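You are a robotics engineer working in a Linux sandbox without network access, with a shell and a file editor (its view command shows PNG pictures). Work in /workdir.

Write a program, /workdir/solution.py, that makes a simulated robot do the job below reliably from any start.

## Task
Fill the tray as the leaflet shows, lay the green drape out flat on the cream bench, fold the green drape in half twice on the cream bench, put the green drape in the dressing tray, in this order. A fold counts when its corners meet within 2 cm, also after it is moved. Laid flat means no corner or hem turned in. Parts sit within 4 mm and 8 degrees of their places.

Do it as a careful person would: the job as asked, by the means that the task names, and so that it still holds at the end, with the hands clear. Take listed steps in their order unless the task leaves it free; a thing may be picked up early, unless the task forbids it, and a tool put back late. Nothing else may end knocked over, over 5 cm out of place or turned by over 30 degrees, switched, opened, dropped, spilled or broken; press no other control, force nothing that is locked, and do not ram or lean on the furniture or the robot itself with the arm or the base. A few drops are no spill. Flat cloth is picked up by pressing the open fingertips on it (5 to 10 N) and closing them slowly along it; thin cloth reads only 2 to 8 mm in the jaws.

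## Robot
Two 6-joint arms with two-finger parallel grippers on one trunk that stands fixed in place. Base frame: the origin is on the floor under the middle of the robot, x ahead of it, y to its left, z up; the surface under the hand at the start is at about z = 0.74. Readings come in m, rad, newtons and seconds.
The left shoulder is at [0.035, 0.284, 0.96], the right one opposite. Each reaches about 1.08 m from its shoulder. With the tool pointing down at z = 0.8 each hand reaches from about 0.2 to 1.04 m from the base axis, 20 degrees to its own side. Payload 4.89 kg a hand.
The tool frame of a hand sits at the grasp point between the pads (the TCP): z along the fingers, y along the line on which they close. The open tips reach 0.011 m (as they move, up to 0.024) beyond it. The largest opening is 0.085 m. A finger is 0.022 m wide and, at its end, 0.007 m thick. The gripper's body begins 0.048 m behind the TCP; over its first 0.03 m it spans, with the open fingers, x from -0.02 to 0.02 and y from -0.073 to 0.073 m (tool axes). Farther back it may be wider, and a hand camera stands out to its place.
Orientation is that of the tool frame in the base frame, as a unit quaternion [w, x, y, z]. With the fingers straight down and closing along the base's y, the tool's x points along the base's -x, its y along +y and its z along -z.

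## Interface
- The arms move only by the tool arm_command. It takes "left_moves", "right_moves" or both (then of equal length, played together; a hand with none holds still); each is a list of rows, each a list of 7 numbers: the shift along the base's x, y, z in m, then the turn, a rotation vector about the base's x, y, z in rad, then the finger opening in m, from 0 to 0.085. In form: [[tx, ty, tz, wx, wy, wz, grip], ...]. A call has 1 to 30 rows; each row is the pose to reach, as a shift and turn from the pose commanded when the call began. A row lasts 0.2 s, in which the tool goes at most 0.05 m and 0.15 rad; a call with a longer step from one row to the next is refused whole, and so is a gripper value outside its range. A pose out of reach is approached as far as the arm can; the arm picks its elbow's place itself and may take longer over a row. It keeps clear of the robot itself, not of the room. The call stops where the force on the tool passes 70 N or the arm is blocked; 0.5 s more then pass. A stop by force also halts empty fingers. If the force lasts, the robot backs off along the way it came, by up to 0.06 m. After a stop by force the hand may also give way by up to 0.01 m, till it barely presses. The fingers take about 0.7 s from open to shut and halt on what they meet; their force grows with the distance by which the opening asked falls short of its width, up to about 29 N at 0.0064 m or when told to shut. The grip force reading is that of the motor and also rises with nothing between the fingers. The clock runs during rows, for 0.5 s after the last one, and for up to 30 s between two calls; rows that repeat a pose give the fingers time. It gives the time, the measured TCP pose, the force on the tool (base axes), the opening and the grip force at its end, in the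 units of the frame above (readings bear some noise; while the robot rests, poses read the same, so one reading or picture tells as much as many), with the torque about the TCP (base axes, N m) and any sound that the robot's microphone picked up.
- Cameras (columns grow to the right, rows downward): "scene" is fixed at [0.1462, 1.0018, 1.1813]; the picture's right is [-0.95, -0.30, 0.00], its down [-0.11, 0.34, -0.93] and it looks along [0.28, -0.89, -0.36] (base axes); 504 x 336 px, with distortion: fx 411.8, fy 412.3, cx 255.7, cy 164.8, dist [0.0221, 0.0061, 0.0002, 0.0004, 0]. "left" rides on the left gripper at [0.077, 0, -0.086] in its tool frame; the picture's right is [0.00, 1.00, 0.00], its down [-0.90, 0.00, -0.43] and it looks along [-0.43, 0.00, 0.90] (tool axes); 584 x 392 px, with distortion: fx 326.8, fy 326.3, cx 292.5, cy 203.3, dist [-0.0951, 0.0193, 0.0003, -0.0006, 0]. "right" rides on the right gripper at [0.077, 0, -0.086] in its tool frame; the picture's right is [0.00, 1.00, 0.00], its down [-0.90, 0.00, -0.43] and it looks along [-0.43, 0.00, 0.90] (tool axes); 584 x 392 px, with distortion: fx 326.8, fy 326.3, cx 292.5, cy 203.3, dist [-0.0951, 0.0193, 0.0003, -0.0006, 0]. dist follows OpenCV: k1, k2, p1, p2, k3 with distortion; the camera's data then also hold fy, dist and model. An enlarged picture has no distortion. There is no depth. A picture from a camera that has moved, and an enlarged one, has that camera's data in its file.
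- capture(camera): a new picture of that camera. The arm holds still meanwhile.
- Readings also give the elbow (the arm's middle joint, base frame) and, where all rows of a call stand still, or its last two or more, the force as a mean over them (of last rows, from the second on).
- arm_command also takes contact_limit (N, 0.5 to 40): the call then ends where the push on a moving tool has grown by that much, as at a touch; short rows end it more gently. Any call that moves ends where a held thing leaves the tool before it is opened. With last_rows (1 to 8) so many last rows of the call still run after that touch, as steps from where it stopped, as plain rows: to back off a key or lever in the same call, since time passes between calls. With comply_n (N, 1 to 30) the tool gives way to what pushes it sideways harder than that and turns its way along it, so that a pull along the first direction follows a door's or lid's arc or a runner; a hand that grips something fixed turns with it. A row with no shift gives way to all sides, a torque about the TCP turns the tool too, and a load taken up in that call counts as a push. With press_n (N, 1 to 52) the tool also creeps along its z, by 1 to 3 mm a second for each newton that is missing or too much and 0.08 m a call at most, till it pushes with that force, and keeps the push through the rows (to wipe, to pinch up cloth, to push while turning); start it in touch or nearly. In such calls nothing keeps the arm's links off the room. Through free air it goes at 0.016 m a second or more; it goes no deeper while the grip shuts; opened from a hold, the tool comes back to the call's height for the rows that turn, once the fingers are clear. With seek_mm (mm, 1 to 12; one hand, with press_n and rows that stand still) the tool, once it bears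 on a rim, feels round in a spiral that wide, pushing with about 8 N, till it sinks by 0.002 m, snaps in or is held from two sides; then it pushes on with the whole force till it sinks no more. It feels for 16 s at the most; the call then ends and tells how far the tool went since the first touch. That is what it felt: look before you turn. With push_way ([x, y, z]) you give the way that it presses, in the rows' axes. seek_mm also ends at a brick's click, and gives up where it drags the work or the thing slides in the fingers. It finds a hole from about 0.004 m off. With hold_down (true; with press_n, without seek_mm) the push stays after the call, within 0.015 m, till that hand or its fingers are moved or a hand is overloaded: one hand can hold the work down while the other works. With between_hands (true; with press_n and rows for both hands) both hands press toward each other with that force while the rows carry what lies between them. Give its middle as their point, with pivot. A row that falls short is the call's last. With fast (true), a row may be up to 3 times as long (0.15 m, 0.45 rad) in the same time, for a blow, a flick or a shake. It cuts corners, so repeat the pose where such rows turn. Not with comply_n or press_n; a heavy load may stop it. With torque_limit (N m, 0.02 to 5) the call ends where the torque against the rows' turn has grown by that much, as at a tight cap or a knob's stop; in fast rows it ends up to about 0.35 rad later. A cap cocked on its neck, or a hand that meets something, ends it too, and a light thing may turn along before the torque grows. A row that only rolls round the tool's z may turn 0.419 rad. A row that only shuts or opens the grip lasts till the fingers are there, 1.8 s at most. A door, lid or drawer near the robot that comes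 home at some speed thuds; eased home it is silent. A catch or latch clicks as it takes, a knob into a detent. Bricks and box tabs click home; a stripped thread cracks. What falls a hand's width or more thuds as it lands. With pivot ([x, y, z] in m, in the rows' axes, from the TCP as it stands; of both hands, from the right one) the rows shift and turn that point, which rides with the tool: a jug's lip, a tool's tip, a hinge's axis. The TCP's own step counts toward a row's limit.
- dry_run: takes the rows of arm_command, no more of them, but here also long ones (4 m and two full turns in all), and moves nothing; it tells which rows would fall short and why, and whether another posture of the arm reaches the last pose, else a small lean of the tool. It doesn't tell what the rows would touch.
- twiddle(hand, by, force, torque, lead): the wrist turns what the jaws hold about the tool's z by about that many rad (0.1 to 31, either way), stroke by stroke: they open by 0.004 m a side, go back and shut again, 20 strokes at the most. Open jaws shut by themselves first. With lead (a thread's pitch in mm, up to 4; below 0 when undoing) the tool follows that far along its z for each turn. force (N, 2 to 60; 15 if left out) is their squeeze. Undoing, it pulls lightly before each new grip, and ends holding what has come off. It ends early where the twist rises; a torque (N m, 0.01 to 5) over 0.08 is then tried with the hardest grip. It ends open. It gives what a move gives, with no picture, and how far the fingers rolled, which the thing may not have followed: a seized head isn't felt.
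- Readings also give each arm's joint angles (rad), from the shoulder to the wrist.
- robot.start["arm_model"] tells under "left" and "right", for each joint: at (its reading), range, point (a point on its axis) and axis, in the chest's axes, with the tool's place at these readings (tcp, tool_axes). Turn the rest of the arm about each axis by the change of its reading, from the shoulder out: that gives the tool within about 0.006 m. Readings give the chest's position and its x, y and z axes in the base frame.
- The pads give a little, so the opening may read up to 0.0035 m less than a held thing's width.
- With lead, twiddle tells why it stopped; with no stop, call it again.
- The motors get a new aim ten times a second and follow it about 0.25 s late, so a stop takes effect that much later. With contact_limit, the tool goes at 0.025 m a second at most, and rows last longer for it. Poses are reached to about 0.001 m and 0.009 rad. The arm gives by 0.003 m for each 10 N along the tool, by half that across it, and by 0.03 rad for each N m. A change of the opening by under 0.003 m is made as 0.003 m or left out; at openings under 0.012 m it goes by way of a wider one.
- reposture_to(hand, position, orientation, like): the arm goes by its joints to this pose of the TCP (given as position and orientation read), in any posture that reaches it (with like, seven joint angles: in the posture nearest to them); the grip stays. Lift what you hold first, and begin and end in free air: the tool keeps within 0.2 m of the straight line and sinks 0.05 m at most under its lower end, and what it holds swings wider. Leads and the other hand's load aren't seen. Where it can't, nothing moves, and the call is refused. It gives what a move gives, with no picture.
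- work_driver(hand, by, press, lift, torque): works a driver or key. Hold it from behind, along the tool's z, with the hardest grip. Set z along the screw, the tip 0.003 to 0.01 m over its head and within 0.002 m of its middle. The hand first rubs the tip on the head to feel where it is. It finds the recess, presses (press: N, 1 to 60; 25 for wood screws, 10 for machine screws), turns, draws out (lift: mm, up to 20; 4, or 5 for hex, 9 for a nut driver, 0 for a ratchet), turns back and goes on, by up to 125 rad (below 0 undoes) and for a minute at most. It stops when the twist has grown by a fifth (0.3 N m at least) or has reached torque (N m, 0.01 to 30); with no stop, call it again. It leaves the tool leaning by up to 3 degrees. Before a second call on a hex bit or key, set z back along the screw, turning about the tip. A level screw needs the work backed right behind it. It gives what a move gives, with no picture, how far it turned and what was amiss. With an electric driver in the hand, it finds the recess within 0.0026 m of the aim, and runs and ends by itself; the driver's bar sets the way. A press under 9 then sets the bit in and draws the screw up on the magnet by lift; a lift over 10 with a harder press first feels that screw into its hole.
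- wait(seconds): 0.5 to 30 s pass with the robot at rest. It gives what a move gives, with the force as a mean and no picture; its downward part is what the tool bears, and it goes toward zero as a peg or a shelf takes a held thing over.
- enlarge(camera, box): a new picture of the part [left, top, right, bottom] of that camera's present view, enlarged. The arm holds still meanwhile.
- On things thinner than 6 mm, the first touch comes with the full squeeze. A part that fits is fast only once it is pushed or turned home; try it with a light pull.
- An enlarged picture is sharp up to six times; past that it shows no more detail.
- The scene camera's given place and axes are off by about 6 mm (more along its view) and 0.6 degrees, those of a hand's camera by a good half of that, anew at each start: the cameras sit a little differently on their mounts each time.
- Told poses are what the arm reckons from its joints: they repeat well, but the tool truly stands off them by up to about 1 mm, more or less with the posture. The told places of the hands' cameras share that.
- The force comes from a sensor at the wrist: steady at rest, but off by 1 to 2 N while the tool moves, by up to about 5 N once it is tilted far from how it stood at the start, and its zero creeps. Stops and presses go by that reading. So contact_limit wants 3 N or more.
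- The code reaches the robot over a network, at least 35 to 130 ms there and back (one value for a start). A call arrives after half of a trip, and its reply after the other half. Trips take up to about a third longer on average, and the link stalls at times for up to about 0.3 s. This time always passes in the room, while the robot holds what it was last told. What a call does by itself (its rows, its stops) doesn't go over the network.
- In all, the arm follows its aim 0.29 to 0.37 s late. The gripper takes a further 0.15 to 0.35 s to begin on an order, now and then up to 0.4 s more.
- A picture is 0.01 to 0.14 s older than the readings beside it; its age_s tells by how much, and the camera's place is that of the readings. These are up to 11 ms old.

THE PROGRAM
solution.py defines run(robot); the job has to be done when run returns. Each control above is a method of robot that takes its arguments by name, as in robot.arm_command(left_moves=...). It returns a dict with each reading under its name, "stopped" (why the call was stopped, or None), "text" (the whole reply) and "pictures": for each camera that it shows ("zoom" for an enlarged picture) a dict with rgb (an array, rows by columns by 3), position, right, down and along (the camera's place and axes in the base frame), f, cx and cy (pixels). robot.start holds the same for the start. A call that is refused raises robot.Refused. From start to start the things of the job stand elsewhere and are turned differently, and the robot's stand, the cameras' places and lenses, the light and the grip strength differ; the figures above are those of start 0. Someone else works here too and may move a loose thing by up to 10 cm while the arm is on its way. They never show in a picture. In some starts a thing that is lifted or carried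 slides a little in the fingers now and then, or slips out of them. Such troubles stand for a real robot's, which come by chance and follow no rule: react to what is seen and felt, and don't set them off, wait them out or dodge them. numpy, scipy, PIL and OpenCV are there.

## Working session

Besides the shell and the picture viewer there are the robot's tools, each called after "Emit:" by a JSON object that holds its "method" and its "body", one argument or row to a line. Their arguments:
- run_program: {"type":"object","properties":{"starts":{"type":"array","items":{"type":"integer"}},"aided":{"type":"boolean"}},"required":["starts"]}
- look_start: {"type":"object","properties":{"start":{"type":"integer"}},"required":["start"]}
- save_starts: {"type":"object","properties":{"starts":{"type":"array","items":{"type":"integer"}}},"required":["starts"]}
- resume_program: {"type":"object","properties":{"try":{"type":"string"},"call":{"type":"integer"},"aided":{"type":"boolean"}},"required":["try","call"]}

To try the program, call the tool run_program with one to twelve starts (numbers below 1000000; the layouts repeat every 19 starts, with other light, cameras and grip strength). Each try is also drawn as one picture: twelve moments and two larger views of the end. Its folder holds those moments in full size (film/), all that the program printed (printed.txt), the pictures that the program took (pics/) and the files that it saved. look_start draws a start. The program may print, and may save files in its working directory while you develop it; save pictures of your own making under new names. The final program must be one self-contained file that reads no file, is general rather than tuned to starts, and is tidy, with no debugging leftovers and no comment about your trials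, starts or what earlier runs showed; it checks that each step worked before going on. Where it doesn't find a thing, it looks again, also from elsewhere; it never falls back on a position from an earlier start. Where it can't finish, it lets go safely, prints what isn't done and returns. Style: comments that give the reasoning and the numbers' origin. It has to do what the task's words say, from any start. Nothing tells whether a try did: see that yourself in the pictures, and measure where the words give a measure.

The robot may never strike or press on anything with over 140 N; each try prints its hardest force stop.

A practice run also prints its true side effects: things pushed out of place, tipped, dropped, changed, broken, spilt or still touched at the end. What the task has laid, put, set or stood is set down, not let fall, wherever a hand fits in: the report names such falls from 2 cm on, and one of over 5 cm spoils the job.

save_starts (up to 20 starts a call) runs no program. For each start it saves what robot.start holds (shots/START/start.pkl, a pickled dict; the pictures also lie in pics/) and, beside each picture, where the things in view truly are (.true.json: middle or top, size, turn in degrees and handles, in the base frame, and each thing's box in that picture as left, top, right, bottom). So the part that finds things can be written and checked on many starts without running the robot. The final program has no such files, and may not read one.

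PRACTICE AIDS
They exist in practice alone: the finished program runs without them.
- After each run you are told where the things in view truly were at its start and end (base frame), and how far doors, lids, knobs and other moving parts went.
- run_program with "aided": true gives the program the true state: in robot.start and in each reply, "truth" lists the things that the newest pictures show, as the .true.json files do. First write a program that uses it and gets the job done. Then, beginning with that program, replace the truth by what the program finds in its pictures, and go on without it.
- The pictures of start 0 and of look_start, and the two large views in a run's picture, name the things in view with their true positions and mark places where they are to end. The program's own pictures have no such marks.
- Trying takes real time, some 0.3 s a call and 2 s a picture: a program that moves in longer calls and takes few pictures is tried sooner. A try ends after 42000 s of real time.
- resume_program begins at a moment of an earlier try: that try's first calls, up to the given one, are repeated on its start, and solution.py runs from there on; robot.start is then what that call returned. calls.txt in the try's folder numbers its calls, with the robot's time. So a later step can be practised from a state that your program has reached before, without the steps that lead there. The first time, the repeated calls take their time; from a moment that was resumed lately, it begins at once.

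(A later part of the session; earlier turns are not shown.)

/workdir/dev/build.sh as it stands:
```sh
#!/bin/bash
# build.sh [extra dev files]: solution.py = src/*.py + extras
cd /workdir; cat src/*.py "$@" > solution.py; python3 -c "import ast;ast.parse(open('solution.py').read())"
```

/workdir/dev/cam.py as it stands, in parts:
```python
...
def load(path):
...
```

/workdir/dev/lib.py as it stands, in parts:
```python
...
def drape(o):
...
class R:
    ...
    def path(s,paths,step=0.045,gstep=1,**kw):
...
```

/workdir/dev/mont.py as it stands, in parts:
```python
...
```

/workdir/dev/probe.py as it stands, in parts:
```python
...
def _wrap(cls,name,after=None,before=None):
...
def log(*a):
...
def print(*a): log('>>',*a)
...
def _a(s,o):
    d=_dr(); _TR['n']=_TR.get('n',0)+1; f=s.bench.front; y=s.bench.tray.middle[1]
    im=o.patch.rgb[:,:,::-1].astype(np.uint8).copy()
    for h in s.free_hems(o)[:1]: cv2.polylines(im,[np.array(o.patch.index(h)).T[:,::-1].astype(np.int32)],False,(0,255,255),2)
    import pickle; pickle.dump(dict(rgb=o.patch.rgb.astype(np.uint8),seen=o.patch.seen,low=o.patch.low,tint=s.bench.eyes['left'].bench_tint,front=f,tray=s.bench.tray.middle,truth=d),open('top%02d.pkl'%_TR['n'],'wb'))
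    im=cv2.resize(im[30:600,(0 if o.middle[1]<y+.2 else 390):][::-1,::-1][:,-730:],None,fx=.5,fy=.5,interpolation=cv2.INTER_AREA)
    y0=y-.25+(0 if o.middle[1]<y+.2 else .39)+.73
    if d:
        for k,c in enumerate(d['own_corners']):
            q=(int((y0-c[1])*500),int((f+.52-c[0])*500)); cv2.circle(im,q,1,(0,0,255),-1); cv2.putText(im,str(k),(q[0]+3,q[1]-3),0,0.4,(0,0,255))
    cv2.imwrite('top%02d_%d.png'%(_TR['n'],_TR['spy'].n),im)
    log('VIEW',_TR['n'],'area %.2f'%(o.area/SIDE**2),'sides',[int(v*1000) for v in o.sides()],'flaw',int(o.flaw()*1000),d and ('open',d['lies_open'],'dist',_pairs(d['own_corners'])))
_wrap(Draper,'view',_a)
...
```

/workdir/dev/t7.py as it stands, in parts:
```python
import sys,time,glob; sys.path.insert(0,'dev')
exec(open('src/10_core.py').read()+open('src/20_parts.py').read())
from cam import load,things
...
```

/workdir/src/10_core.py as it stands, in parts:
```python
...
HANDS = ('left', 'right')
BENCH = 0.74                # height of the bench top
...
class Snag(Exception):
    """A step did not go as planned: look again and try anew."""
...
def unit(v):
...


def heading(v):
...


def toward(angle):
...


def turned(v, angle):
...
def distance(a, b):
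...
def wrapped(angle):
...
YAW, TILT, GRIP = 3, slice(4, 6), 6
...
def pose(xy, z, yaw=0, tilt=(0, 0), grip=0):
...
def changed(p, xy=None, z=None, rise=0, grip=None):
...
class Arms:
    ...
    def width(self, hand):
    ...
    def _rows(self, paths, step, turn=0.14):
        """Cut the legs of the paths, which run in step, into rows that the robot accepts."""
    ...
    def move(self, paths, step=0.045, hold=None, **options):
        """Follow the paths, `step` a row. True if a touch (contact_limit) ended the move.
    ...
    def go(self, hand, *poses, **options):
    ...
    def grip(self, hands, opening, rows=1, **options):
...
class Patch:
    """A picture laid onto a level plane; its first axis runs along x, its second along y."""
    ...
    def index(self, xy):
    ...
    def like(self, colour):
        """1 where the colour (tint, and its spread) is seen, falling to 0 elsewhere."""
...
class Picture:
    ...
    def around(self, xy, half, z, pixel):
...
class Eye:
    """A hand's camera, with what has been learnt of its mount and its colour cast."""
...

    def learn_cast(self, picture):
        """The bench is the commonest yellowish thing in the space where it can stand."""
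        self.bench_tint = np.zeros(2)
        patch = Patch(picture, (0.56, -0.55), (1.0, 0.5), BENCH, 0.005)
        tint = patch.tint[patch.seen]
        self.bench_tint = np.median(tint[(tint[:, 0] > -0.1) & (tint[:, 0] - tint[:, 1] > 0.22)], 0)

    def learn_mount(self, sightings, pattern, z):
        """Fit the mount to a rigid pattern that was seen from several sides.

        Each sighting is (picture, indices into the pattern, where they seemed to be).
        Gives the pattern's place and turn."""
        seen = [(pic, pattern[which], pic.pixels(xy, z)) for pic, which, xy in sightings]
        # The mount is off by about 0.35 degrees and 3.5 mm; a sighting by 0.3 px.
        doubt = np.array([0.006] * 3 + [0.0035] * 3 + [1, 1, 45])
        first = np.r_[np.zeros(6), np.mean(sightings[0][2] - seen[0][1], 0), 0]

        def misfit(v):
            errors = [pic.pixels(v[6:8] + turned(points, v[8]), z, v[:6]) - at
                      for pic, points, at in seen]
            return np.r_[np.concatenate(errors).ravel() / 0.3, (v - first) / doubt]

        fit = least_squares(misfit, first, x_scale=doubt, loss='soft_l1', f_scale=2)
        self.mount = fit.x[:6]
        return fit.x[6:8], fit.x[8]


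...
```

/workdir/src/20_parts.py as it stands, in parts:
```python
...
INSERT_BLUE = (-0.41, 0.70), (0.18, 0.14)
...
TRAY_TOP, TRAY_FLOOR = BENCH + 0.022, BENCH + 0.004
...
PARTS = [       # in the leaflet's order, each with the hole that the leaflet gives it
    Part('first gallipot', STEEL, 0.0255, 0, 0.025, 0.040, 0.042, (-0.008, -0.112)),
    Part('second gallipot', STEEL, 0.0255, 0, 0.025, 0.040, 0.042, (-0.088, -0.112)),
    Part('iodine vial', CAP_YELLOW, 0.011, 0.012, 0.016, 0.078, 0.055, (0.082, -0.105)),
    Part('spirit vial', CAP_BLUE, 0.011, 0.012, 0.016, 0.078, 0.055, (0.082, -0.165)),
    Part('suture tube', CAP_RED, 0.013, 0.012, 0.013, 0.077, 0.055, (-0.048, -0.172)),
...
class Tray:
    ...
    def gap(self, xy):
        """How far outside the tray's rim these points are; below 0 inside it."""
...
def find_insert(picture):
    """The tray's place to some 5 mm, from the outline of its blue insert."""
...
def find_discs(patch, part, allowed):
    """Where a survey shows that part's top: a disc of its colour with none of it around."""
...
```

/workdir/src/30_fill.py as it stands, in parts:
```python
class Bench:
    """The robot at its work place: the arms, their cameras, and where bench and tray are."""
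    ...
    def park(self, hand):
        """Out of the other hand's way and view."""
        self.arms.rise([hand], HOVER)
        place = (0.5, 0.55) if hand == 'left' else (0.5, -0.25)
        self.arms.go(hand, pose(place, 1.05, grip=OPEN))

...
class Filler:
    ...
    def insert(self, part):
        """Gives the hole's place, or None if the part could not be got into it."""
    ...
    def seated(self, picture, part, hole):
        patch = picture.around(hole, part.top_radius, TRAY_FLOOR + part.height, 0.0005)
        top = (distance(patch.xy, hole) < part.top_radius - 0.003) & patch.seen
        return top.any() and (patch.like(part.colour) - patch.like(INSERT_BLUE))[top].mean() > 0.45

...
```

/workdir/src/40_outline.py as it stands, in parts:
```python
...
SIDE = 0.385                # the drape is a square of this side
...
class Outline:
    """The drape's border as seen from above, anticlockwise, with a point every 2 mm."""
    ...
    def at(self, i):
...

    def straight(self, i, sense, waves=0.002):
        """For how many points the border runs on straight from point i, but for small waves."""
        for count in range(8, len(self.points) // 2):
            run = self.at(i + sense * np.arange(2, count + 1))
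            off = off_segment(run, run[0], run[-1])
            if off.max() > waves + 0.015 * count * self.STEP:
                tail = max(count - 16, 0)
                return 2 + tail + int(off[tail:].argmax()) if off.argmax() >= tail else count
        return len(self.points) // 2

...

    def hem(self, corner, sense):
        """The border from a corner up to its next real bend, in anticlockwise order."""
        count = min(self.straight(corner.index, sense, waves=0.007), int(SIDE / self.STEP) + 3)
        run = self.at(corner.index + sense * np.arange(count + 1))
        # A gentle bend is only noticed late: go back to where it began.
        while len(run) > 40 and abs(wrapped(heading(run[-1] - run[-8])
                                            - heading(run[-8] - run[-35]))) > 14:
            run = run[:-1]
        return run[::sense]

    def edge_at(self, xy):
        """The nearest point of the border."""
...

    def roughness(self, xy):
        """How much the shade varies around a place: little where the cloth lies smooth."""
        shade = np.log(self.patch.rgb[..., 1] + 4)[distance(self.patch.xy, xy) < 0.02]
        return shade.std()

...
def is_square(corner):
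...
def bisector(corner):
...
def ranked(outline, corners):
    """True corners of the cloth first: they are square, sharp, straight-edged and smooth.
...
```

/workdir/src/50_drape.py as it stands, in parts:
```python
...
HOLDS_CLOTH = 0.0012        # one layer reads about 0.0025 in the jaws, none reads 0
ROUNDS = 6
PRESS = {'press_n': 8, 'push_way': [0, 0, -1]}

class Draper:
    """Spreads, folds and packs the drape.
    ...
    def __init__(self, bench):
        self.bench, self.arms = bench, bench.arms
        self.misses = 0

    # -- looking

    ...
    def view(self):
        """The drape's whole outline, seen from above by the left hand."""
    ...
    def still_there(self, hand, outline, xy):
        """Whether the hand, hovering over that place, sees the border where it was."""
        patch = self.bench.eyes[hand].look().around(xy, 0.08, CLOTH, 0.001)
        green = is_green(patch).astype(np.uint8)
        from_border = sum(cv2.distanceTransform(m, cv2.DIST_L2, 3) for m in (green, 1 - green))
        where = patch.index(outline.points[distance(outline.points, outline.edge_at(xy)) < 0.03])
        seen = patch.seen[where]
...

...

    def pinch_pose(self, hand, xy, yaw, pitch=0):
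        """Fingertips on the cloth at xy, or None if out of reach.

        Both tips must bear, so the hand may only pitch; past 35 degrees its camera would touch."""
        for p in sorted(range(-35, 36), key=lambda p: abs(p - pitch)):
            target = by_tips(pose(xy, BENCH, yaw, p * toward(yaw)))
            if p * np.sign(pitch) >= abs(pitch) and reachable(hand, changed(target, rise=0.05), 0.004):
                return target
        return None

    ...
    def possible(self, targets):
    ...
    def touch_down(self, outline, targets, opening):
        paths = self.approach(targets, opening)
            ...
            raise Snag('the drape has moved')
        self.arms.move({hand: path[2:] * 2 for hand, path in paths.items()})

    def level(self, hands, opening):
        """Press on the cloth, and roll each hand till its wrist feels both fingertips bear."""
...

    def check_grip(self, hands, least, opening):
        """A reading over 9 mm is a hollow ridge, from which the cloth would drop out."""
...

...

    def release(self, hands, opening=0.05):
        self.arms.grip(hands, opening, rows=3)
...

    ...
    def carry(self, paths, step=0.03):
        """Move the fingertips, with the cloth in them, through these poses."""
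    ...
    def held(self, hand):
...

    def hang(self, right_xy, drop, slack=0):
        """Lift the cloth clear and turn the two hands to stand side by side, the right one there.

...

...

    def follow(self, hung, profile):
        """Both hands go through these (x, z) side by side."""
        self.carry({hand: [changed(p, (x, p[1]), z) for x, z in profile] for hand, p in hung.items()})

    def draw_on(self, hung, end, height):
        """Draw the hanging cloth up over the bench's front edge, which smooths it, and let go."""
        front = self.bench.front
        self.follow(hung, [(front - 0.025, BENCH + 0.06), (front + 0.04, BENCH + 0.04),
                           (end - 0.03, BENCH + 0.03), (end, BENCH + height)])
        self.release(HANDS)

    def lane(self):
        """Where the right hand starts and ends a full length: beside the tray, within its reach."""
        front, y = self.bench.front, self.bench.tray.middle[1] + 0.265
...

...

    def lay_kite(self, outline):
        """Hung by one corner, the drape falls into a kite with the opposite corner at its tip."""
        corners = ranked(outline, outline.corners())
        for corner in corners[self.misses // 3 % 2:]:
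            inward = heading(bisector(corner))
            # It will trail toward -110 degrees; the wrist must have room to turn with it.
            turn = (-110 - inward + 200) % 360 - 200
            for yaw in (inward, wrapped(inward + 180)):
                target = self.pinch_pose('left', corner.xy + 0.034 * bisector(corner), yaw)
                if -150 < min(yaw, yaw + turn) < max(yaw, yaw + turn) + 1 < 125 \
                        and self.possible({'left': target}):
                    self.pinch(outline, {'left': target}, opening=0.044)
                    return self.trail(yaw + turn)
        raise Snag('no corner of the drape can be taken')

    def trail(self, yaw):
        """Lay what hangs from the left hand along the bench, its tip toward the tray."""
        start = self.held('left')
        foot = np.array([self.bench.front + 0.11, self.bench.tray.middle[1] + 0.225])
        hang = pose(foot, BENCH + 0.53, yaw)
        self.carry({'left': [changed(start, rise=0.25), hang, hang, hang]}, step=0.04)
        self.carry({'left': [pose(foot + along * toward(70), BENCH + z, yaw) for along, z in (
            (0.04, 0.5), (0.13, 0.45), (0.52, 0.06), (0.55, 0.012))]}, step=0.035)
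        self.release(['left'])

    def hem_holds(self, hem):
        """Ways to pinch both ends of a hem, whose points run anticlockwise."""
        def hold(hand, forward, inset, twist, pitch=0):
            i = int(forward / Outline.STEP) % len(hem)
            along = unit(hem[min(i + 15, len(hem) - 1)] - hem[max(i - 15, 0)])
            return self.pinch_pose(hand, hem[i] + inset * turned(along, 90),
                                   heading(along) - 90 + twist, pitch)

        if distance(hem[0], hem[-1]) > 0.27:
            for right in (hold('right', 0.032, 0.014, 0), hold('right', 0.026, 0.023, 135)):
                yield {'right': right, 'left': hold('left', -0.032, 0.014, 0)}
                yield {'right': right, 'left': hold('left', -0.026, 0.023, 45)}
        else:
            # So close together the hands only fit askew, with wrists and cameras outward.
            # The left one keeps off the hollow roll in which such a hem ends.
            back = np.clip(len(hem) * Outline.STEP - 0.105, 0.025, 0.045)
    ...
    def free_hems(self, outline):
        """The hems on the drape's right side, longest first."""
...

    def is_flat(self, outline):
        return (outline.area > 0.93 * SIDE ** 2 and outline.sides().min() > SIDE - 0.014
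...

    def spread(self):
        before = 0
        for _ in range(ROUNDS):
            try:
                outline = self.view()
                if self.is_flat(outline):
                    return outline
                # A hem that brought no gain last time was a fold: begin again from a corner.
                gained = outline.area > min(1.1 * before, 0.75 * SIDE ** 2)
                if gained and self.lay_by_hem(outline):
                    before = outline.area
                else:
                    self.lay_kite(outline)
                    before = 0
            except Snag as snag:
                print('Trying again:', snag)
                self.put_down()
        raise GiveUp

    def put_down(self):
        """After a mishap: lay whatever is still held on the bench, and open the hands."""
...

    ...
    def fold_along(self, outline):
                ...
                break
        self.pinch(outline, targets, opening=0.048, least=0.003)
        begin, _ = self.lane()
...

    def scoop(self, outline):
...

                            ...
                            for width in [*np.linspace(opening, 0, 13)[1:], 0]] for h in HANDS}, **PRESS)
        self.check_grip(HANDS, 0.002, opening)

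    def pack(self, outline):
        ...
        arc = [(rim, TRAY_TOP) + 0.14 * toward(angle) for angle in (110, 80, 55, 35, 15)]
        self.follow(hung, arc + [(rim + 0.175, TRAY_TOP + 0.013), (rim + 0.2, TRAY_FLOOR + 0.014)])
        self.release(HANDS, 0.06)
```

View /workdir/out/a.png

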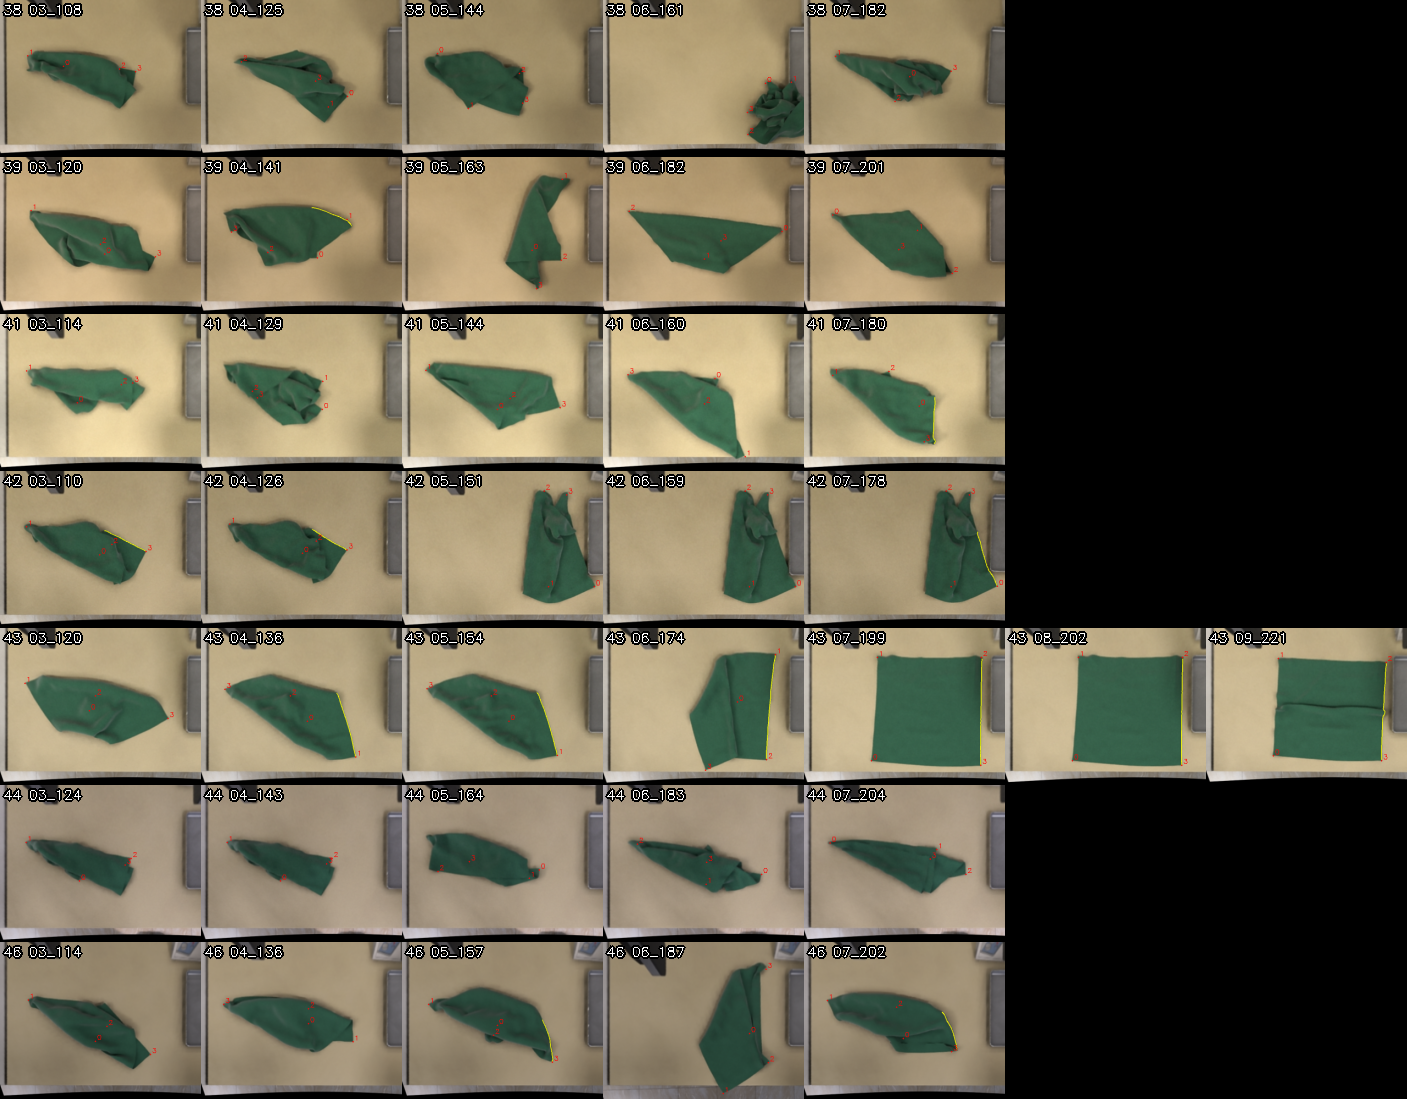

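```bash
cd /workdir
grep -E "VIEW|hung" runs/029_start43/log.txt | cut -c1-200 | tail -13; head -8 runs/029_start44/log.txt | cut -c1-150; rm -f out/a.png; python3 dev/mont.py out/a.png 3 0.65 $(ls runs/029_start40/pics/*_right.png | sed -n 2p) $(ls runs/029_start44/pics/*_right.png | sed -n '7,8p') runs/029_start43/top1[2-9]*.png
```

```text
[166 299s] hung [2.0, 2.4] span 167.5 [[0.538, 0.115, 1.076], [0.538, -0.031, 1.228], [0.539, 0.046, 0.867], [0.474, 0.151, 0.844]]
[174 318s] VIEW 6 area 0.65 sides [397, 286, 404, 272] flaw 78 ('open', 0.62, 'dist', [219, 225, 235, 274, 384, 490])
[192 351s] hung [2.7, 2.7] span 312.0 [[0.56, 0.315, 0.801], [0.547, 0.327, 1.179], [0.539, -0.016, 1.143], [0.494, -0.069, 0.817]]
[199 370s] VIEW 7 area 1.01 sides [396, 373, 383, 393] flaw 9 ('open', 0.97, 'dist', [376, 379, 392, 398, 543, 549])
[202 373s] VIEW 8 area 1.01 sides [396, 372, 383, 393] flaw 9 ('open', 0.97, 'dist', [376, 379, 392, 398, 543, 549])
[221 414s] VIEW 9 area 0.94 sides [362, 386, 357, 391] flaw 7 ('open', 0.9, 'dist', [353, 357, 392, 394, 528, 532])
[234 443s] VIEW 10 area 0.90 sides [352, 384, 334, 395] flaw 6 ('open', 0.87, 'dist', [329, 349, 391, 393, 515, 521])
[250 477s] hung [2.7, 2.7] span 356.9 [[0.538, 0.372, 0.821], [0.541, 0.364, 0.827], [0.535, -0.028, 0.811], [0.533, -0.025, 0.816]]
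[257 492s] VIEW 11 area 0.50 sides [192, 397, 179, 396] flaw 6 ('open', 0.48, 'dist', [3, 5, 394, 395, 396, 397])
[273 522s] VIEW 12 area 0.48 sides [194, 368, 193, 374] flaw 7 ('open', 0.48, 'dist', [9, 13, 359, 365, 371, 377])
[286 548s] hung [4.0, 3.6] span 167.0 [[0.505, -0.024, 0.795], [0.509, -0.014, 0.785], [0.529, -0.003, 0.785], [0.54, -0.027, 0.824]]
[293 563s] VIEW 13 area 0.28 sides [213, 199, 201, 200] flaw 6 ('open', 0.26, 'dist', [3, 22, 24, 35, 37, 42])
[307 599s] VIEW 14 area 0.28 sides [231, 202, 189, 204] flaw 9 ('open', 0.26, 'dist', [3, 14, 16, 46, 48, 51])
[11 16s] tray [ 0.6239 -0.1735] 0.04 front 0.349 mount [-0.16  0.07  0.09] [-2.4, -1.9, -4.9]
[19 30s] >> Trying again: the fingers missed the first gallipot
[25 43s] picked first gallipot err [0.9, 0.7] 0.0492 yaw 0.0
[29 51s] lowered -0.2 off [0.1, 0.1] vs tray [-0.4, -0.1]
[33 55s] seated True ([-1.6, 0.6], 0.764, 0)
[39 67s] picked second gallipot err [1.5, 0.4] 0.0496 yaw 0.0
[43 72s] lowered 0.0 off [0.5, -0.2] vs tray [-0.1, -0.1]
[47 77s] seated True ([-0.9, -0.3], 0.764, 0)
```

View /workdir/out/a.png

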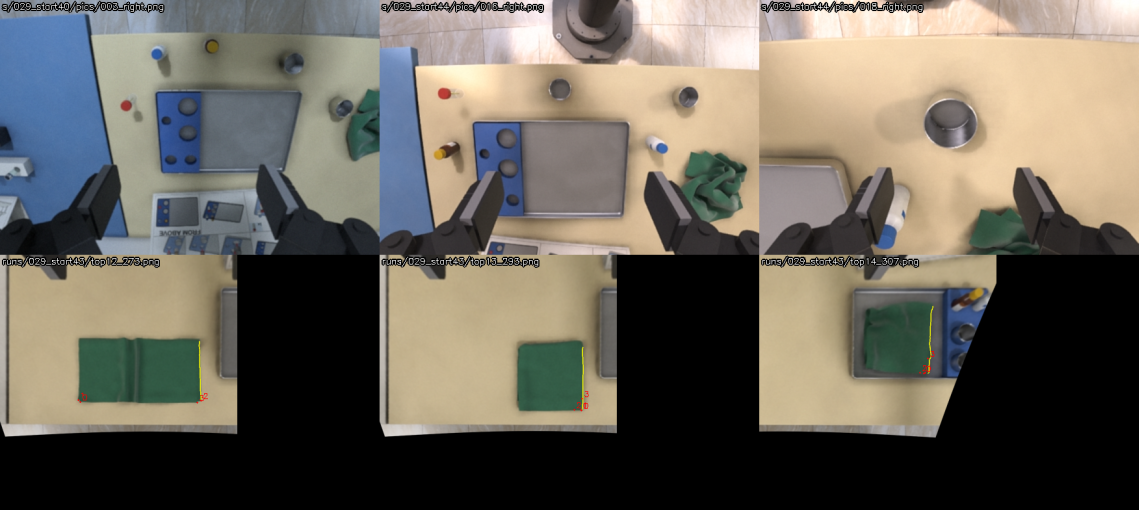

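```bash
cd /workdir; cat > dev/t10.py <<'E'
import sys,time,glob; sys.path.insert(0,'dev')
exec(''.join(open(f).read() for f in sorted(glob.glob('src/[1-4]*.py'))))
from cam import load
import re
def med(p,xy,z,r):
    q=p.around(xy,r,z,.001); return np.median(q.tint[q.seen],0).round(2), np.median(q.rgb[q.seen],0).round()
for d in sorted(glob.glob('runs/029_start*'))+sorted(glob.glob('runs/026_start*')):
    fs=sorted(glob.glob(d+'/pics/*_right.png'))
    eye=Eye(None,'x'); p=Picture(eye,load(fs[1]),.085)
    pa=Patch(p,(0.56,-0.55),(1.0,0.5),BENCH,.005); t=pa.tint[pa.seen]
    sel=t[:,0]-t[:,1]>.22
    print(d[-7:],'all yellowish',np.median(t[sel],0).round(2),sel.mean().round(2),end=' ')
    eye.learn_cast(p); print('cast',eye.bench_tint.round(2),end=' ')
    tr=find_insert(p); 
    if tr is None:
        tr=Tray(np.array([.773,-.224]),0); print('NONE',end=' ')
    print('insert',*med(p,tr.at((.035,-.15)),TRAY_TOP,.008),'steel',*med(p,tr.at((0,.05)),TRAY_FLOOR,.03))
E
python3 dev/t10.py 2>&1 | cut -c1-200; sed -n '16,21p' runs/029_start44/calls.txt; sed -n '14,18p' runs/029_start39/calls.txt
```

```text
start38 all yellowish [ 0.16 -0.31] 0.45 cast [ 0.16 -0.31] insert [-0.4  0.7] [ 55.  72. 109.] steel [-0.07  0.21] [101.  92.  83.]
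start39 all yellowish [ 0.17 -0.3 ] 0.65 cast [ 0.17 -0.3 ] insert [-0.4   0.69] [ 67.  85. 126.] steel [-0.06  0.2 ] [113. 100.  90.]
start40 all yellowish [ 0.65 -0.08] 0.0 cast [ 0.65 -0.08] NONE insert [-1.08  0.63] [ 51.  81. 142.] steel [-0.74  0.15] [102. 111. 120.]
start41 all yellowish [ 0.07 -0.25] 0.44 cast [ 0.07 -0.25] insert [-0.42  0.68] [ 64.  92. 143.] steel [-0.07  0.17] [103. 103.  95.]
start42 all yellowish [ 0.11 -0.24] 0.52 cast [ 0.11 -0.24] insert [-0.41  0.69] [ 52.  71. 114.] steel [-0.08  0.21] [106. 102.  99.]
start43 all yellowish [ 0.12 -0.24] 0.55 cast [ 0.12 -0.24] insert [-0.43  0.68] [ 68.  94. 148.] steel [-0.07  0.19] [122. 115. 109.]
start44 all yellowish [ 0.14 -0.21] 0.56 cast [ 0.14 -0.21] insert [-0.37  0.64] [ 60.  76. 119.] steel [-0.06  0.16] [134. 124. 117.]
start46 all yellowish [ 0.08 -0.19] 0.43 cast [ 0.08 -0.19] insert [-0.41  0.69] [ 48.  68. 114.] steel [-0.08  0.21] [98. 98. 99.]
_start7 all yellowish [ 0.11 -0.28] 0.6 cast [ 0.11 -0.28] insert [-0.4   0.67] [ 51.  69. 103.] steel [-0.07  0.2 ] [119. 114. 104.]
16 25.6 s arm_command
17 27.5 s arm_command
18 29.2 s arm_command
19 30.5 s arm_command
20 33.2 s arm_command
21 33.2 s capture
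14 22.5 s arm_command
15 22.6 s capture
16 27.1 s arm_command
17 28.2 s arm_command
18 30.7 s arm_command
```

```bash
cd /workdir; python3 - <<'E'
s=open('src/10_core.py').read()
a=s.index('    def learn_cast(self, picture):'); b=s.index('    def learn_mount(')
s=s[:a]+'''    def learn_cast(self, picture):
        """The bench fills a good third of the space where it can stand, and is the yellowest there."""
        self.bench_tint = np.zeros(2)
        patch = Patch(picture, (0.56, -0.47), (1.0, 0.5), BENCH, 0.005)
        tint = patch.tint[patch.seen]
        yellow = tint[:, 0] - tint[:, 1]
        self.bench_tint = np.median(tint[np.abs(yellow - np.percentile(yellow, 85)) < 0.08], 0)

'''+s[b:]
open('src/10_core.py','w').write(s)
E
python3 dev/t10.py 2>&1 | cut -c45-200
cat > dev/t11.py <<'E'
import sys,time,glob; sys.path.insert(0,'dev')
exec(''.join(open(f).read() for f in sorted(glob.glob('src/[1-4]*.py'))))
from cam import load
for d in sorted(glob.glob('runs/029_start*'))+['runs/027_start7']:
    L=open(d+'/log.txt').read(); m=re.search(r'tray \[\s*(\S+)\s+(\S+?)\s*\] (\S+) front (\S+)',L)
    if not m: continue
    tray=Tray(np.array([float(m[1]),float(m[2])]),float(m[3])); front=float(m[4])
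    fs=sorted(glob.glob(d+'/pics/*_right.png')); eye=Eye(None,'x'); eye.learn_cast(Picture(eye,load(fs[1]),.085))
    print(d[-7:],end=' '); n=0
    for f in fs[5:]:
        sh=load(f); p=Picture(eye,sh,.085)
        if abs(sh['position'][2]-1.0)<.002:
            part=min(PARTS,key=lambda q:distance(tray.at(q.hole)-[.077,0],sh['position'][:2])); hole=tray.at(part.hole)
            pa=p.around(hole,part.top_radius,TRAY_FLOOR+part.height,.0005); top=(distance(pa.xy,hole)<part.top_radius-.003)&pa.seen
            print(part.name[:3],pa.like(part.colour)[top].mean().round(2),np.median(pa.tint[top],0).round(2) if 'spirit' in part.name else '',end='; ')
        if abs(sh['position'][2]-1.28)<.002 and n<3 and d[-2:] in('39','44','t7'):
            n+=1; pa=Patch(p,(front-.04,tray.middle[1]-.42),(front+.42,tray.middle[1]+.6),BENCH+.04,.0015)
            print('POTS',np.round(find_discs(pa,PARTS[0],(tray.gap(pa.xy)>0)&(pa.xy[...,0]>front)&(pa.xy[...,0]<front+.39)),3).tolist(),end=' ')
    print()
E
python3 dev/t11.py
```

```text
t [ 0.16 -0.31] insert [-0.4  0.7] [ 55.  72. 109.] steel [-0.07  0.21] [101.  92.  83.]
t [ 0.17 -0.31] insert [-0.4  0.7] [ 67.  85. 126.] steel [-0.06  0.2 ] [113. 100.  90.]
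 [-0.   -0.12] insert [-0.43  0.67] [ 51.  80. 142.] steel [-0.08  0.2 ] [102. 111. 120.]
t [ 0.07 -0.25] insert [-0.42  0.68] [ 64.  92. 143.] steel [-0.07  0.18] [103. 103.  95.]
t [ 0.11 -0.24] insert [-0.41  0.69] [ 52.  71. 114.] steel [-0.07  0.21] [106. 102.  99.]
t [ 0.12 -0.25] insert [-0.43  0.69] [ 67.  93. 148.] steel [-0.07  0.19] [122. 115. 109.]
t [ 0.14 -0.21] insert [-0.37  0.64] [ 60.  76. 119.] steel [-0.06  0.16] [134. 124. 117.]
t [ 0.08 -0.19] insert [-0.41  0.68] [ 48.  68. 114.] steel [-0.08  0.21] [98. 98. 99.]
 [ 0.11 -0.29] insert [-0.4   0.67] [ 51.  69. 103.] steel [-0.07  0.2 ] [119. 114. 104.]
start38 fir 0.99 ; sec 1.0 ; iod 0.99 ; spi 1.0 [-0.65  0.75]; sut 1.0 ; 
start39 POTS [[0.469, -0.16], [0.628, -0.008]] POTS [[0.469, -0.16], [0.628, -0.008]] POTS [[0.496, -0.097], [0.628, -0.008]] fir 0.99 ; sec 0.99 ; iod 0.99 ; spi 1.0 [-0.62  0.74]; sut 0.98 ; 
start41 fir 0.98 ; sec 0.99 ; iod 0.9 ; spi 1.0 [-0.56  0.68]; sut 1.0 ; 
start42 fir 1.0 ; sec 0.99 ; iod 1.0 ; spi 1.0 [-0.59  0.72]; sut 0.97 ; 
start43 fir 0.94 ; sec 0.96 ; iod 0.97 ; spi 0.99 [-0.56  0.7 ]; sut 0.93 ; 
start44 POTS [[0.417, -0.145], [0.432, 0.162]] POTS [[0.417, -0.145], [0.432, 0.162]] POTS [[0.504, 0.177], [0.417, -0.145]] fir 0.97 ; sec 0.97 ; iod 0.83 ; spi 0.94 [-0.49  0.65]; sut 0.97 ; 
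start46 fir 1.0 ; sec 1.0 ; iod 0.91 ; spi 0.99 [-0.54  0.67]; sut 0.99 ; 
_start7 POTS [[0.639, 0.015], [0.609, 0.099]] POTS [[0.639, 0.015], [0.609, 0.099]] fir 0.99 ; POTS [[0.609, 0.099]] sec 0.98 ; iod 0.93 ; spi 1.0 [-0.67  0.75]; sut 0.91 ; 
```

```bash
cd /workdir; python3 - <<'E'
s=open('src/30_fill.py').read()
s=s.replace("return top.any() and (patch.like(part.colour) - patch.like(INSERT_BLUE))[top].mean() > 0.45","return top.any() and patch.like(part.colour)[top].mean() > 0.5")
s=s.replace("place = (0.5, 0.55) if hand == 'left' else (0.5, -0.25)","place = (0.5, 0.55) if hand == 'left' else (0.5, self.tray.middle[1] - 0.12)")
open('src/30_fill.py','w').write(s)

s=open('src/40_outline.py').read()
a=s.index('    def hem(self, corner, sense):'); b=s.index('    def roughness(')
s=s[:a]+'''    def nearest(self, xy):
        return int(distance(self.points, xy).argmin())

    def inward(self, i, reach=20):
        """The way into the cloth at point i; at a corner, its bisector."""
        return turned(unit(self.at(i + reach) - self.at(i - reach)), 90)

'''+s[b:]
s=s.replace('''    def straight(self, i, sense, waves=0.002):
        """For how many points the border runs on straight from point i, but for small waves."""
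''','''    def straight(self, i, sense):
        """For how many points the border runs on straight from point i. Hems are a bit wavy."""
''').replace("if off.max() > waves + 0.015","if off.max() > 0.002 + 0.015")
open('src/40_outline.py','w').write(s)

s=open('src/50_drape.py').read()
s=s.replace("distance(outline.points, outline.edge_at(xy)) < 0.03","distance(outline.points, outline.at(outline.nearest(xy))) < 0.03")
s=s.replace('''        self.misses = 0

    # -- looking''','''        self.misses = 0         # pinches that failed since the last good one
        self.stage = 'heap'     # then 'kite', then 'open'
        self.let_go_at = None   # where the right hand last left a corner

    # -- looking''')
s=s.replace('''        Both tips must bear, so the hand may only pitch; past 35 degrees its camera would touch."""
''','''        Both tips must bear, so the hand may only pitch; past 35 degrees its camera would touch."""
        tips = xy + np.outer([-0.03, 0, 0.03], toward(yaw + 90))
        if not all(map(self.level_ground, tips)):
            return None
''')
s=s.replace('''    def pinch_pose(self, hand''','''    def level_ground(self, xy):
        """Whether a fingertip there stands on the bench, or on the tray's free floor."""
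        tray = self.bench.tray
        inside = tray.gap(xy) < -0.02 and xy[1] > tray.middle[1] + 0.02
        return xy[0] > self.bench.front + 0.002 and (tray.gap(xy) > 0.013 or inside)

    def pinch_pose(self, hand''')
s=s.replace("        self.arms.move({hand: path[2:] * 2 for hand, path in paths.items()})","        self.arms.move({hand: path[2:] for hand, path in paths.items()}, step=0.02, contact_limit=12)")
a=s.index('    def check_grip('); b=s.index('    def release(')
s=s[:a]+'''    def check_grip(self, hands, readings, opening):
        if all(readings[0] <= self.arms.width(hand) < readings[1] for hand in hands):
            self.misses = 0
            return
        self.misses += 1
        self.release(hands, opening)
        raise Snag('the pinch did not take the cloth')

    def pinch(self, outline, targets, opening=0.046, readings=ONE_LAYER):
        """Press the open fingertips on the cloth and close them slowly along it."""
        # How a ridge buckles depends on the opening, so it is varied after a miss.
        opening += (0, 0.004, -0.004)[self.misses % 3]
        self.touch_down(outline, targets, opening)
        self.level(targets, opening)
        self.arms.grip(targets, 0, rows=12, **PRESS)
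        self.arms.grip(targets, 0)
        self.check_grip(targets, readings, opening)

'''+s[b:]
s=s.replace("ROUNDS = 6\n","ROUNDS = 7\nONE_LAYER, TWO_LAYERS = (0.0017, 0.014), (0.003, 0.009)\n")
s=s.replace("opening=0.048, least=0.003)","opening=0.048, readings=TWO_LAYERS)").replace("self.check_grip(HANDS, 0.002, opening)","self.check_grip(HANDS, ONE_LAYER, opening)")
a=s.index('    def hang(self'); b=s.index('    def follow(')
s=s[:a]+'''    def hang(self, right_xy, drop, slack=0, twists=None):
        """Lift the cloth clear and turn the two hands to stand side by side, the right one there.

        Each wrist turns with the line between the hands, or by its own twist.
        Gives the fingertip poses."""
        start = {hand: self.held(hand) for hand in HANDS}
        line = start['left'][:2] - start['right'][:2]
        span, turn = np.linalg.norm(line) - slack, 90 - heading(line)
        twists = twists or dict.fromkeys(HANDS, turn)
        first, last = start['right'][:2] + line / 2, np.add(right_xy, [0, span / 2])
        low, high = BENCH + min(drop + 0.04, 0.24), BENCH + drop + 0.04
        paths = {hand: [] for hand in HANDS}
        for t in np.linspace(0, 1, 2 + int(abs(turn) / 25)):
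            for hand, side in zip(HANDS, (0.5, -0.5)):
                xy = first + (last - first) * t + side * span * turned(unit(line), turn * t)
                paths[hand].append(pose(xy, low + (high - low) * min(1, 1.5 * t),
                                        start[hand][YAW] + twists[hand] * t,
                                        turned(start[hand][TILT], twists[hand] * t)))
        self.carry(paths, step=0.035)
        return {hand: path[-1] for hand, path in paths.items()}

    def pull_taut(self, hung):
        """The left hand draws away till it feels the pull, or a whole hem's length is reached."""
        left, most = self.arms.aim['left'], SIDE - 0.035 - hung['left'][1] + hung['right'][1]
        if most > 0:
            self.arms.go('left', changed(left, left[:2] + [0, most]), step=0.005, contact_limit=3,
                         hold=HOLDS_CLOTH)
            hung['left'][1] += self.arms.aim['left'][1] - left[1] - 0.005

'''+s[b:]
a=s.index('    def lay_kite('); b=s.index('    def is_flat(')
s=s[:a]+'''    def lay_kite(self, outline):
        """Hung by one corner, the drape falls into a kite with the opposite corner at its tip."""
        corners = [c.index for c in ranked(outline, outline.corners())]
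        for i in corners[self.misses // 2:] + list(range(0, len(outline.points), 25)):
            inward = heading(outline.inward(i))
            # It will trail toward -122 degrees; the wrist must have room to turn with it.
            turn = (-122 - inward + 210) % 360 - 210
            for yaw in (inward, wrapped(inward + 180)):
                target = self.pinch_pose('left', outline.at(i) + 0.033 * outline.inward(i), yaw)
                if -150 < min(yaw, yaw + turn) <= max(yaw, yaw + turn) < 125 \\
                        and self.possible({'left': target}):
                    self.pinch(outline, {'left': target}, opening=0.044)
                    return self.trail(yaw + turn)
        raise Snag('the drape cannot be taken anywhere')

    def trail(self, yaw):
        """Lay what hangs from the left hand along the bench, its tip toward the tray.

        The hand comes down at a flat angle at first, or the tip would roll under."""
        start = self.held('left')
        foot = np.array([self.bench.front + 0.06, self.bench.tray.middle[1] + 0.185])
        hang = pose(foot, BENCH + 0.54, yaw)
        self.carry({'left': [changed(start, rise=0.25), hang, hang, hang]}, step=0.04)
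        self.carry({'left': [pose(foot + along * toward(58), BENCH + z, yaw) for along, z in (
            (0.26, 0.45), (0.37, 0.37), (0.69, 0.06), (0.72, 0.012))]}, step=0.035)
        self.release(['left'])
        self.stage = 'kite'

    def holds(self, outline, right, left):
        """Ways to pinch the border at two of its points: the poses, and each wrist's later turn."""
        def hold(hand, i, inset, twist, ends, pitch=0, reach=20):
            """`ends` is the heading that the way into the cloth is to have once it is laid."""
            inward = outline.inward(i, reach)
            turn = (ends - heading(inward) + 90) % 360 - 90
            yaw = ends + twist - turn
            return self.pinch_pose(hand, outline.at(i) + inset * inward, yaw, pitch), turn

        if self.stage == 'kite':
            # So close together the hands only fit askew, with wrists and cameras outward.
            ways = [(hold('right', right, 0.033, 0, 135, pitch), hold('left', left, 0.03, -225, 180, pitch))
                    for pitch in (12, 24, 34)]
        else:
            # Along the hem, the fingers leave the least cloth standing over them; else across the corner.
            rights = [hold('right', right + 16, 0.014, -180, 180, reach=12),
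                      hold('right', right, 0.033, 0, 135), hold('right', right, 0.033, -180, 135)]
            lefts = [hold('left', left - 16, 0.014, -180, 180, reach=12), hold('left', left, 0.033, -180, 225)]
            crooked = outline.area < 0.8 * SIDE ** 2
            ways = [(r, l) for r in rights[crooked:] + rights[:1] for l in lefts[crooked:] + lefts[:1]]
        for (right, right_turn), (left, left_turn) in ways:
            yield {'right': right, 'left': left}, {'right': right_turn, 'left': left_turn}

    def pairs(self, outline):
        """Pairs of border points, for the right and the left hand, by which to hang the drape."""
        corners = outline.corners()

        def corner_near(i):
            close = [c.index for c in corners if distance(c.xy, outline.at(i)) < 0.045]
            return min(close, key=lambda k: distance(outline.at(k), outline.at(i)), default=i)

        def along(start, sense, span):
            steps = start + sense * np.arange(len(outline.points))
            return steps[np.argmax(distance(outline.at(steps), outline.at(start)) > span)]

        if self.stage == 'kite':
            tip = corner_near(int(np.argmin(outline.points @ toward(58))))
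            return [(tip, along(tip, 1, span)) for span in (0.19, 0.16, 0.22)]
        known = corner_near(outline.nearest(self.let_go_at + 0.033 * toward(-45)))
        side = [c.index for c in corners if is_square(c) and 0.22 < distance(c.xy, outline.at(known)) < 0.42
                and -40 < heading(outline.at(known) - c.xy) < 50]
        side.sort(key=lambda i: (known - i) % len(outline.points))
        return [(i, known) for i in side + [corner_near(int(np.argmin(outline.points @ toward(45))))]
                if distance(outline.at(i), outline.at(known)) > 0.22]

    def lay_by_two(self, outline):
        """Hang the drape from both hands and lay it out. False if there is no such hold.

        The hem under the right hand then hangs free and comes to lie on the right, so that the
        next round can take both of its corners."""
        for right, left in self.pairs(outline):
            for targets, twists in self.holds(outline, right, left):
                if self.possible(targets):
                    self.pinch(outline, targets)
                    drop, aside = (0.46, 0.05) if self.stage == 'kite' else (SIDE, 0)
                    self.stage = 'heap'         # should it slip on the way
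                    begin, end = self.lane()
                    hung = self.hang(begin + [0, aside], drop, 0.025, twists)
                    self.pull_taut(hung)
                    self.draw_on(hung, end, 0.011, -aside)
                    self.stage, self.let_go_at = 'open', np.array([end, begin[1]])
                    return True
        return False

'''+s[b:]
a=s.index('    def spread(self):'); b=s.index('    def put_down(')
s=s[:a]+'''    def spread(self):
        self.stage, poor = 'heap', 0
        for _ in range(ROUNDS):
            try:
                outline = self.view()
                if self.is_flat(outline):
                    return outline
                # Corners that still leave it doubled after three rounds were no true ones.
                poor = poor + 1 if self.stage == 'open' and outline.area < 0.8 * SIDE ** 2 else 0
                if self.stage == 'heap' or poor > 3 or self.misses > 2 or not self.lay_by_two(outline):
                    self.stage = 'heap'
                    self.lay_kite(outline)
            except Snag as snag:
                print('Trying again:', snag)
                self.put_down()
        raise GiveUp

'''+s[b:]
a=s.index('    def follow(self'); b=s.index('    def lane(')
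s=s[:a]+'''    def follow(self, hung, profile):
        """Both hands go through these (x, shift along y, z) side by side."""
        self.carry({hand: [changed(p, (x, p[1] + y), z) for x, y, z in profile]
                    for hand, p in hung.items()})

    def draw_on(self, hung, end, height, aside=0):
        """Draw the hanging cloth up over the bench's front edge, which smooths it, and let go."""
        front = self.bench.front
        self.follow(hung, [(front - 0.025, 0, BENCH + 0.06), (front + 0.04, 0, BENCH + 0.04),
                           (end - 0.03, aside, BENCH + 0.03), (end, aside, BENCH + height)])
        self.release(HANDS)

'''+s[b:]
s=s.replace('''        self.follow(hung, arc + [(rim + 0.175, TRAY_TOP + 0.013), (rim + 0.2, TRAY_FLOOR + 0.014)])''','''        arc += [(rim + 0.175, TRAY_TOP + 0.013), (rim + 0.2, TRAY_FLOOR + 0.014)]
        self.follow(hung, [(x, 0, z) for x, z in arc])''')
open('src/50_drape.py','w').write(s)

p=open('dev/probe.py').read()
p=p.replace('''    for h in s.free_hems(o)[:1]: cv2.polylines(im,[np.array(o.patch.index(h)).T[:,::-1].astype(np.int32)],False,(0,255,255),2)
''','''    if s.stage!='heap':
        for pr in s.pairs(o)[:1]:
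            for i,col in zip(pr,((0,255,255),(255,255,0))): cv2.circle(im,tuple(int(v) for v in o.patch.index(o.at(i))[::-1]),9,col,2)
''')
p=p.replace("log('VIEW',_TR['n'],","log('VIEW',_TR['n'],s.stage,")
p+='''
def _scene(tag,c,half=.33):
    r=_TR['spy']._r; sh=r.start['pictures']['scene']; A=np.array([sh[k] for k in ('right','down','along')]); l=A@(np.array(c)-sh['position'])
    u,v,h=sh['f']*l[0]/l[2]+sh['cx'],sh['f']*l[1]/l[2]+sh['cy'],sh['f']*half/l[2]
    box=[int(np.clip(q,0,m)) for q,m in zip((u-h,v-h,u+h,v+h),(503,335,503,335))]
    o=r.enlarge(camera='scene',box=box); _TR['spy'].n+=1; im=o['pictures']['zoom']['rgb'][:,:,::-1]
    cv2.imwrite('side%03d_%s.png'%(_TR['spy'].n,tag),cv2.resize(im,None,fx=300/max(im.shape),fy=300/max(im.shape),interpolation=cv2.INTER_AREA))
def _a(s,r,paths,step=.03):
    if _TR.get('aided') and list(paths)==['left'] and paths['left'][-1][2]>1.2: _scene('kite',np.r_[paths['left'][-1][:2],1.0])
_wrap(Draper,'carry',_a)
'''
open('dev/probe.py','w').write(p)
E
dev/build.sh dev/probe.py
cat > dev/t12.py <<'E'
# offline: pairs/holds on saved top pkl files
import sys,glob,pickle; sys.path.insert(0,'dev')
exec(''.join(open(f).read() for f in sorted(glob.glob('src/[1-5]*.py'))))
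def outline(f):
    d=pickle.load(open(f,'rb')); p=Patch.__new__(Patch); p.low=d['low']; p.pixel=.001; p.rgb=d['rgb'].astype(np.float32); p.seen=d['seen']
    p.xy=p.low+np.stack(np.meshgrid(*map(np.arange,p.seen.shape),indexing='ij'),-1)*.001
    l=np.log(p.rgb+4); p.tint=l[...,::2]-l[...,1:2]-d['tint']
    b=Bench.__new__(Bench); b.arms=None; b.front=d['front']; b.tray=Tray(d['tray'],0); return Outline(p),Draper(b),d['truth']
if __name__=='__main__':
  for s,n,st in ((39,3,'kite'),(44,3,'kite'),(43,4,'kite'),(39,5,'open'),(42,5,'open'),(46,6,'open'),(43,6,'open'),(43,7,'open')):
    o,D,t=outline(f'runs/029_start{s}/top{n:02d}.pkl'); D.stage=st; b,e=D.lane(); D.let_go_at=np.array([e,b[1]])
    oc=np.array(t['own_corners'])[:,:2]
    for r,l in D.pairs(o)[:1]:
        print(s,n,[(int(distance(oc,o.at(i)).argmin()),int(distance(oc,o.at(i)).min()*1000)) for i in (r,l)],[({h:None if p is None else (int(p[3]),int(np.hypot(*p[4:6]))) for h,p in T.items()},[int(v) for v in W.values()]) for T,W in D.holds(o,r,l)][:2])
E
python3 dev/t12.py
```

```text
39 3 [(3, 56), (2, 94)] [({'right': (26, 11), 'left': (-53, 12)}, [108, 8]), ({'right': (26, 23), 'left': (-53, 24)}, [108, 8])]
44 3 [(3, 112), (0, 123)] [({'right': (12, 12), 'left': (-62, 11)}, [122, 17]), ({'right': (12, 24), 'left': (-62, 23)}, [122, 17])]
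43 4 [(1, 1), (0, 135)] [({'right': (57, 12), 'left': (-116, 12)}, [77, 71]), ({'right': (57, 24), 'left': (-116, 24)}, [77, 71])]
39 5 [(2, 1), (1, 25)] [({'right': (46, 0), 'left': (-65, 0)}, [88, 110]), ({'right': (46, 0), 'left': (-130, 0)}, [88, 130])]
42 5 [(0, 1), (3, 6)] [({'right': None, 'left': (-20, 7)}, [62, 65]), ({'right': None, 'left': (-90, 17)}, [62, 90])]
46 6 [(2, 5), (3, 10)] [({'right': (88, 0), 'left': (-63, 0)}, [46, 108]), ({'right': (88, 0), 'left': (-112, 0)}, [46, 112])]
43 6 [(2, 1), (1, 2)] [({'right': (42, 0), 'left': (-52, 25)}, [92, 97]), ({'right': (42, 0), 'left': None}, [92, 99])]
43 7 [(3, 0), (2, 3)] [({'right': (-89, 0), 'left': None}, [89, 92]), ({'right': (-89, 0), 'left': (-50, 24)}, [89, 95])]
```

```bash
cd /workdir; cat > dev/t13.py <<'E'
# mock robot: catches Python errors in the cloth moves
exec(open('dev/t12.py').read().split("if __name__")[0])
class Mock(Arms):
    def __init__(s): s.aim={'left':pose((.5,.5),1.05,grip=.08),'right':pose((.5,-.3),1.05,grip=.08)}; s.rows=0; s.maxlean=0
    def width(s,h): return .0035
    def load(s,h): return np.zeros((2,3))
    def can(s,paths):
        try: s._rows(paths,.3,.8); return True
        except Snag: return False
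    def move(s,paths,step=.045,hold=None,**o):
        R=s._rows(paths,step); s.rows+=len(R); s.maxlean=max(s.maxlean,np.hypot(R[...,4],R[...,5]).max())
        for i,h in enumerate(paths): s.aim[h]=R[-1,i].copy()
def setup(f,st):
    o,D,t=outline(f); D.stage=st; D.arms=D.bench.arms=Mock(); D.still_there=lambda *a:True; b,e=D.lane(); D.let_go_at=np.array([e,b[1]]); return o,D
if __name__=='__main__':
  for s,n,st,fn in ((43,2,'heap','lay_kite'),(44,2,'heap','lay_kite'),(43,4,'kite','lay_by_two'),(43,6,'open','lay_by_two'),(43,7,'open','lay_by_two'),(43,8,'open','fold_across'),(43,11,'open','fold_along'),(43,13,'open','pack')):
    o,D=setup(f'runs/029_start{s}/top{n:02d}.pkl',st); r=getattr(D,fn)(o); print(s,n,fn,r,D.stage,D.arms.rows,int(D.arms.maxlean),{h:a.round(2).tolist() for h,a in D.arms.aim.items()})
E
python3 dev/t13.py
```

```text
43 2 lay_kite None kite 97 16 {'left': [0.99, 0.53, 0.85, -122.0, 9.94, 1.09, 0.05], 'right': [0.5, -0.3, 1.05, 0.0, 0.0, 0.0, 0.08]}
44 2 lay_kite None kite 91 0 {'left': [0.79, 0.62, 0.84, -122.0, 0.0, 0.0, 0.05], 'right': [0.5, -0.3, 1.05, 0.0, 0.0, 0.0, 0.08]}
43 4 lay_by_two True open 135 19 {'left': [0.94, 0.33, 0.85, -45.0, 8.49, -8.49, 0.05], 'right': [0.93, -0.01, 0.84, 135.0, 9.59, 17.05, 0.05]}
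43 6 lay_by_two True open 104 28 {'left': [0.94, 0.34, 0.85, 45.0, 17.68, 17.68, 0.05], 'right': [0.94, -0.02, 0.84, 135.0, 14.5, 6.77, 0.05]}
43 7 lay_by_two True open 105 27 {'left': [0.94, 0.34, 0.85, 45.0, 16.97, 16.97, 0.05], 'right': [0.94, -0.01, 0.85, 0.0, 16.31, 7.61, 0.05]}
43 8 fold_across None open 69 0 {'left': [0.77, 0.34, 0.84, -90.0, 0.0, 0.0, 0.05], 'right': [0.77, -0.01, 0.84, 90.0, 0.0, 0.0, 0.05]}
43 11 fold_along None open 74 12 {'left': [0.77, 0.14, 0.85, 90.0, 0.0, -12.0, 0.05], 'right': [0.77, -0.0, 0.85, 90.0, -0.0, 12.0, 0.05]}
43 13 pack None open 72 26 {'left': [0.88, -0.15, 0.85, -90.0, 20.78, -16.9, 0.06], 'right': [0.89, -0.3, 0.85, 90.0, -4.0, -0.0, 0.06]}
```

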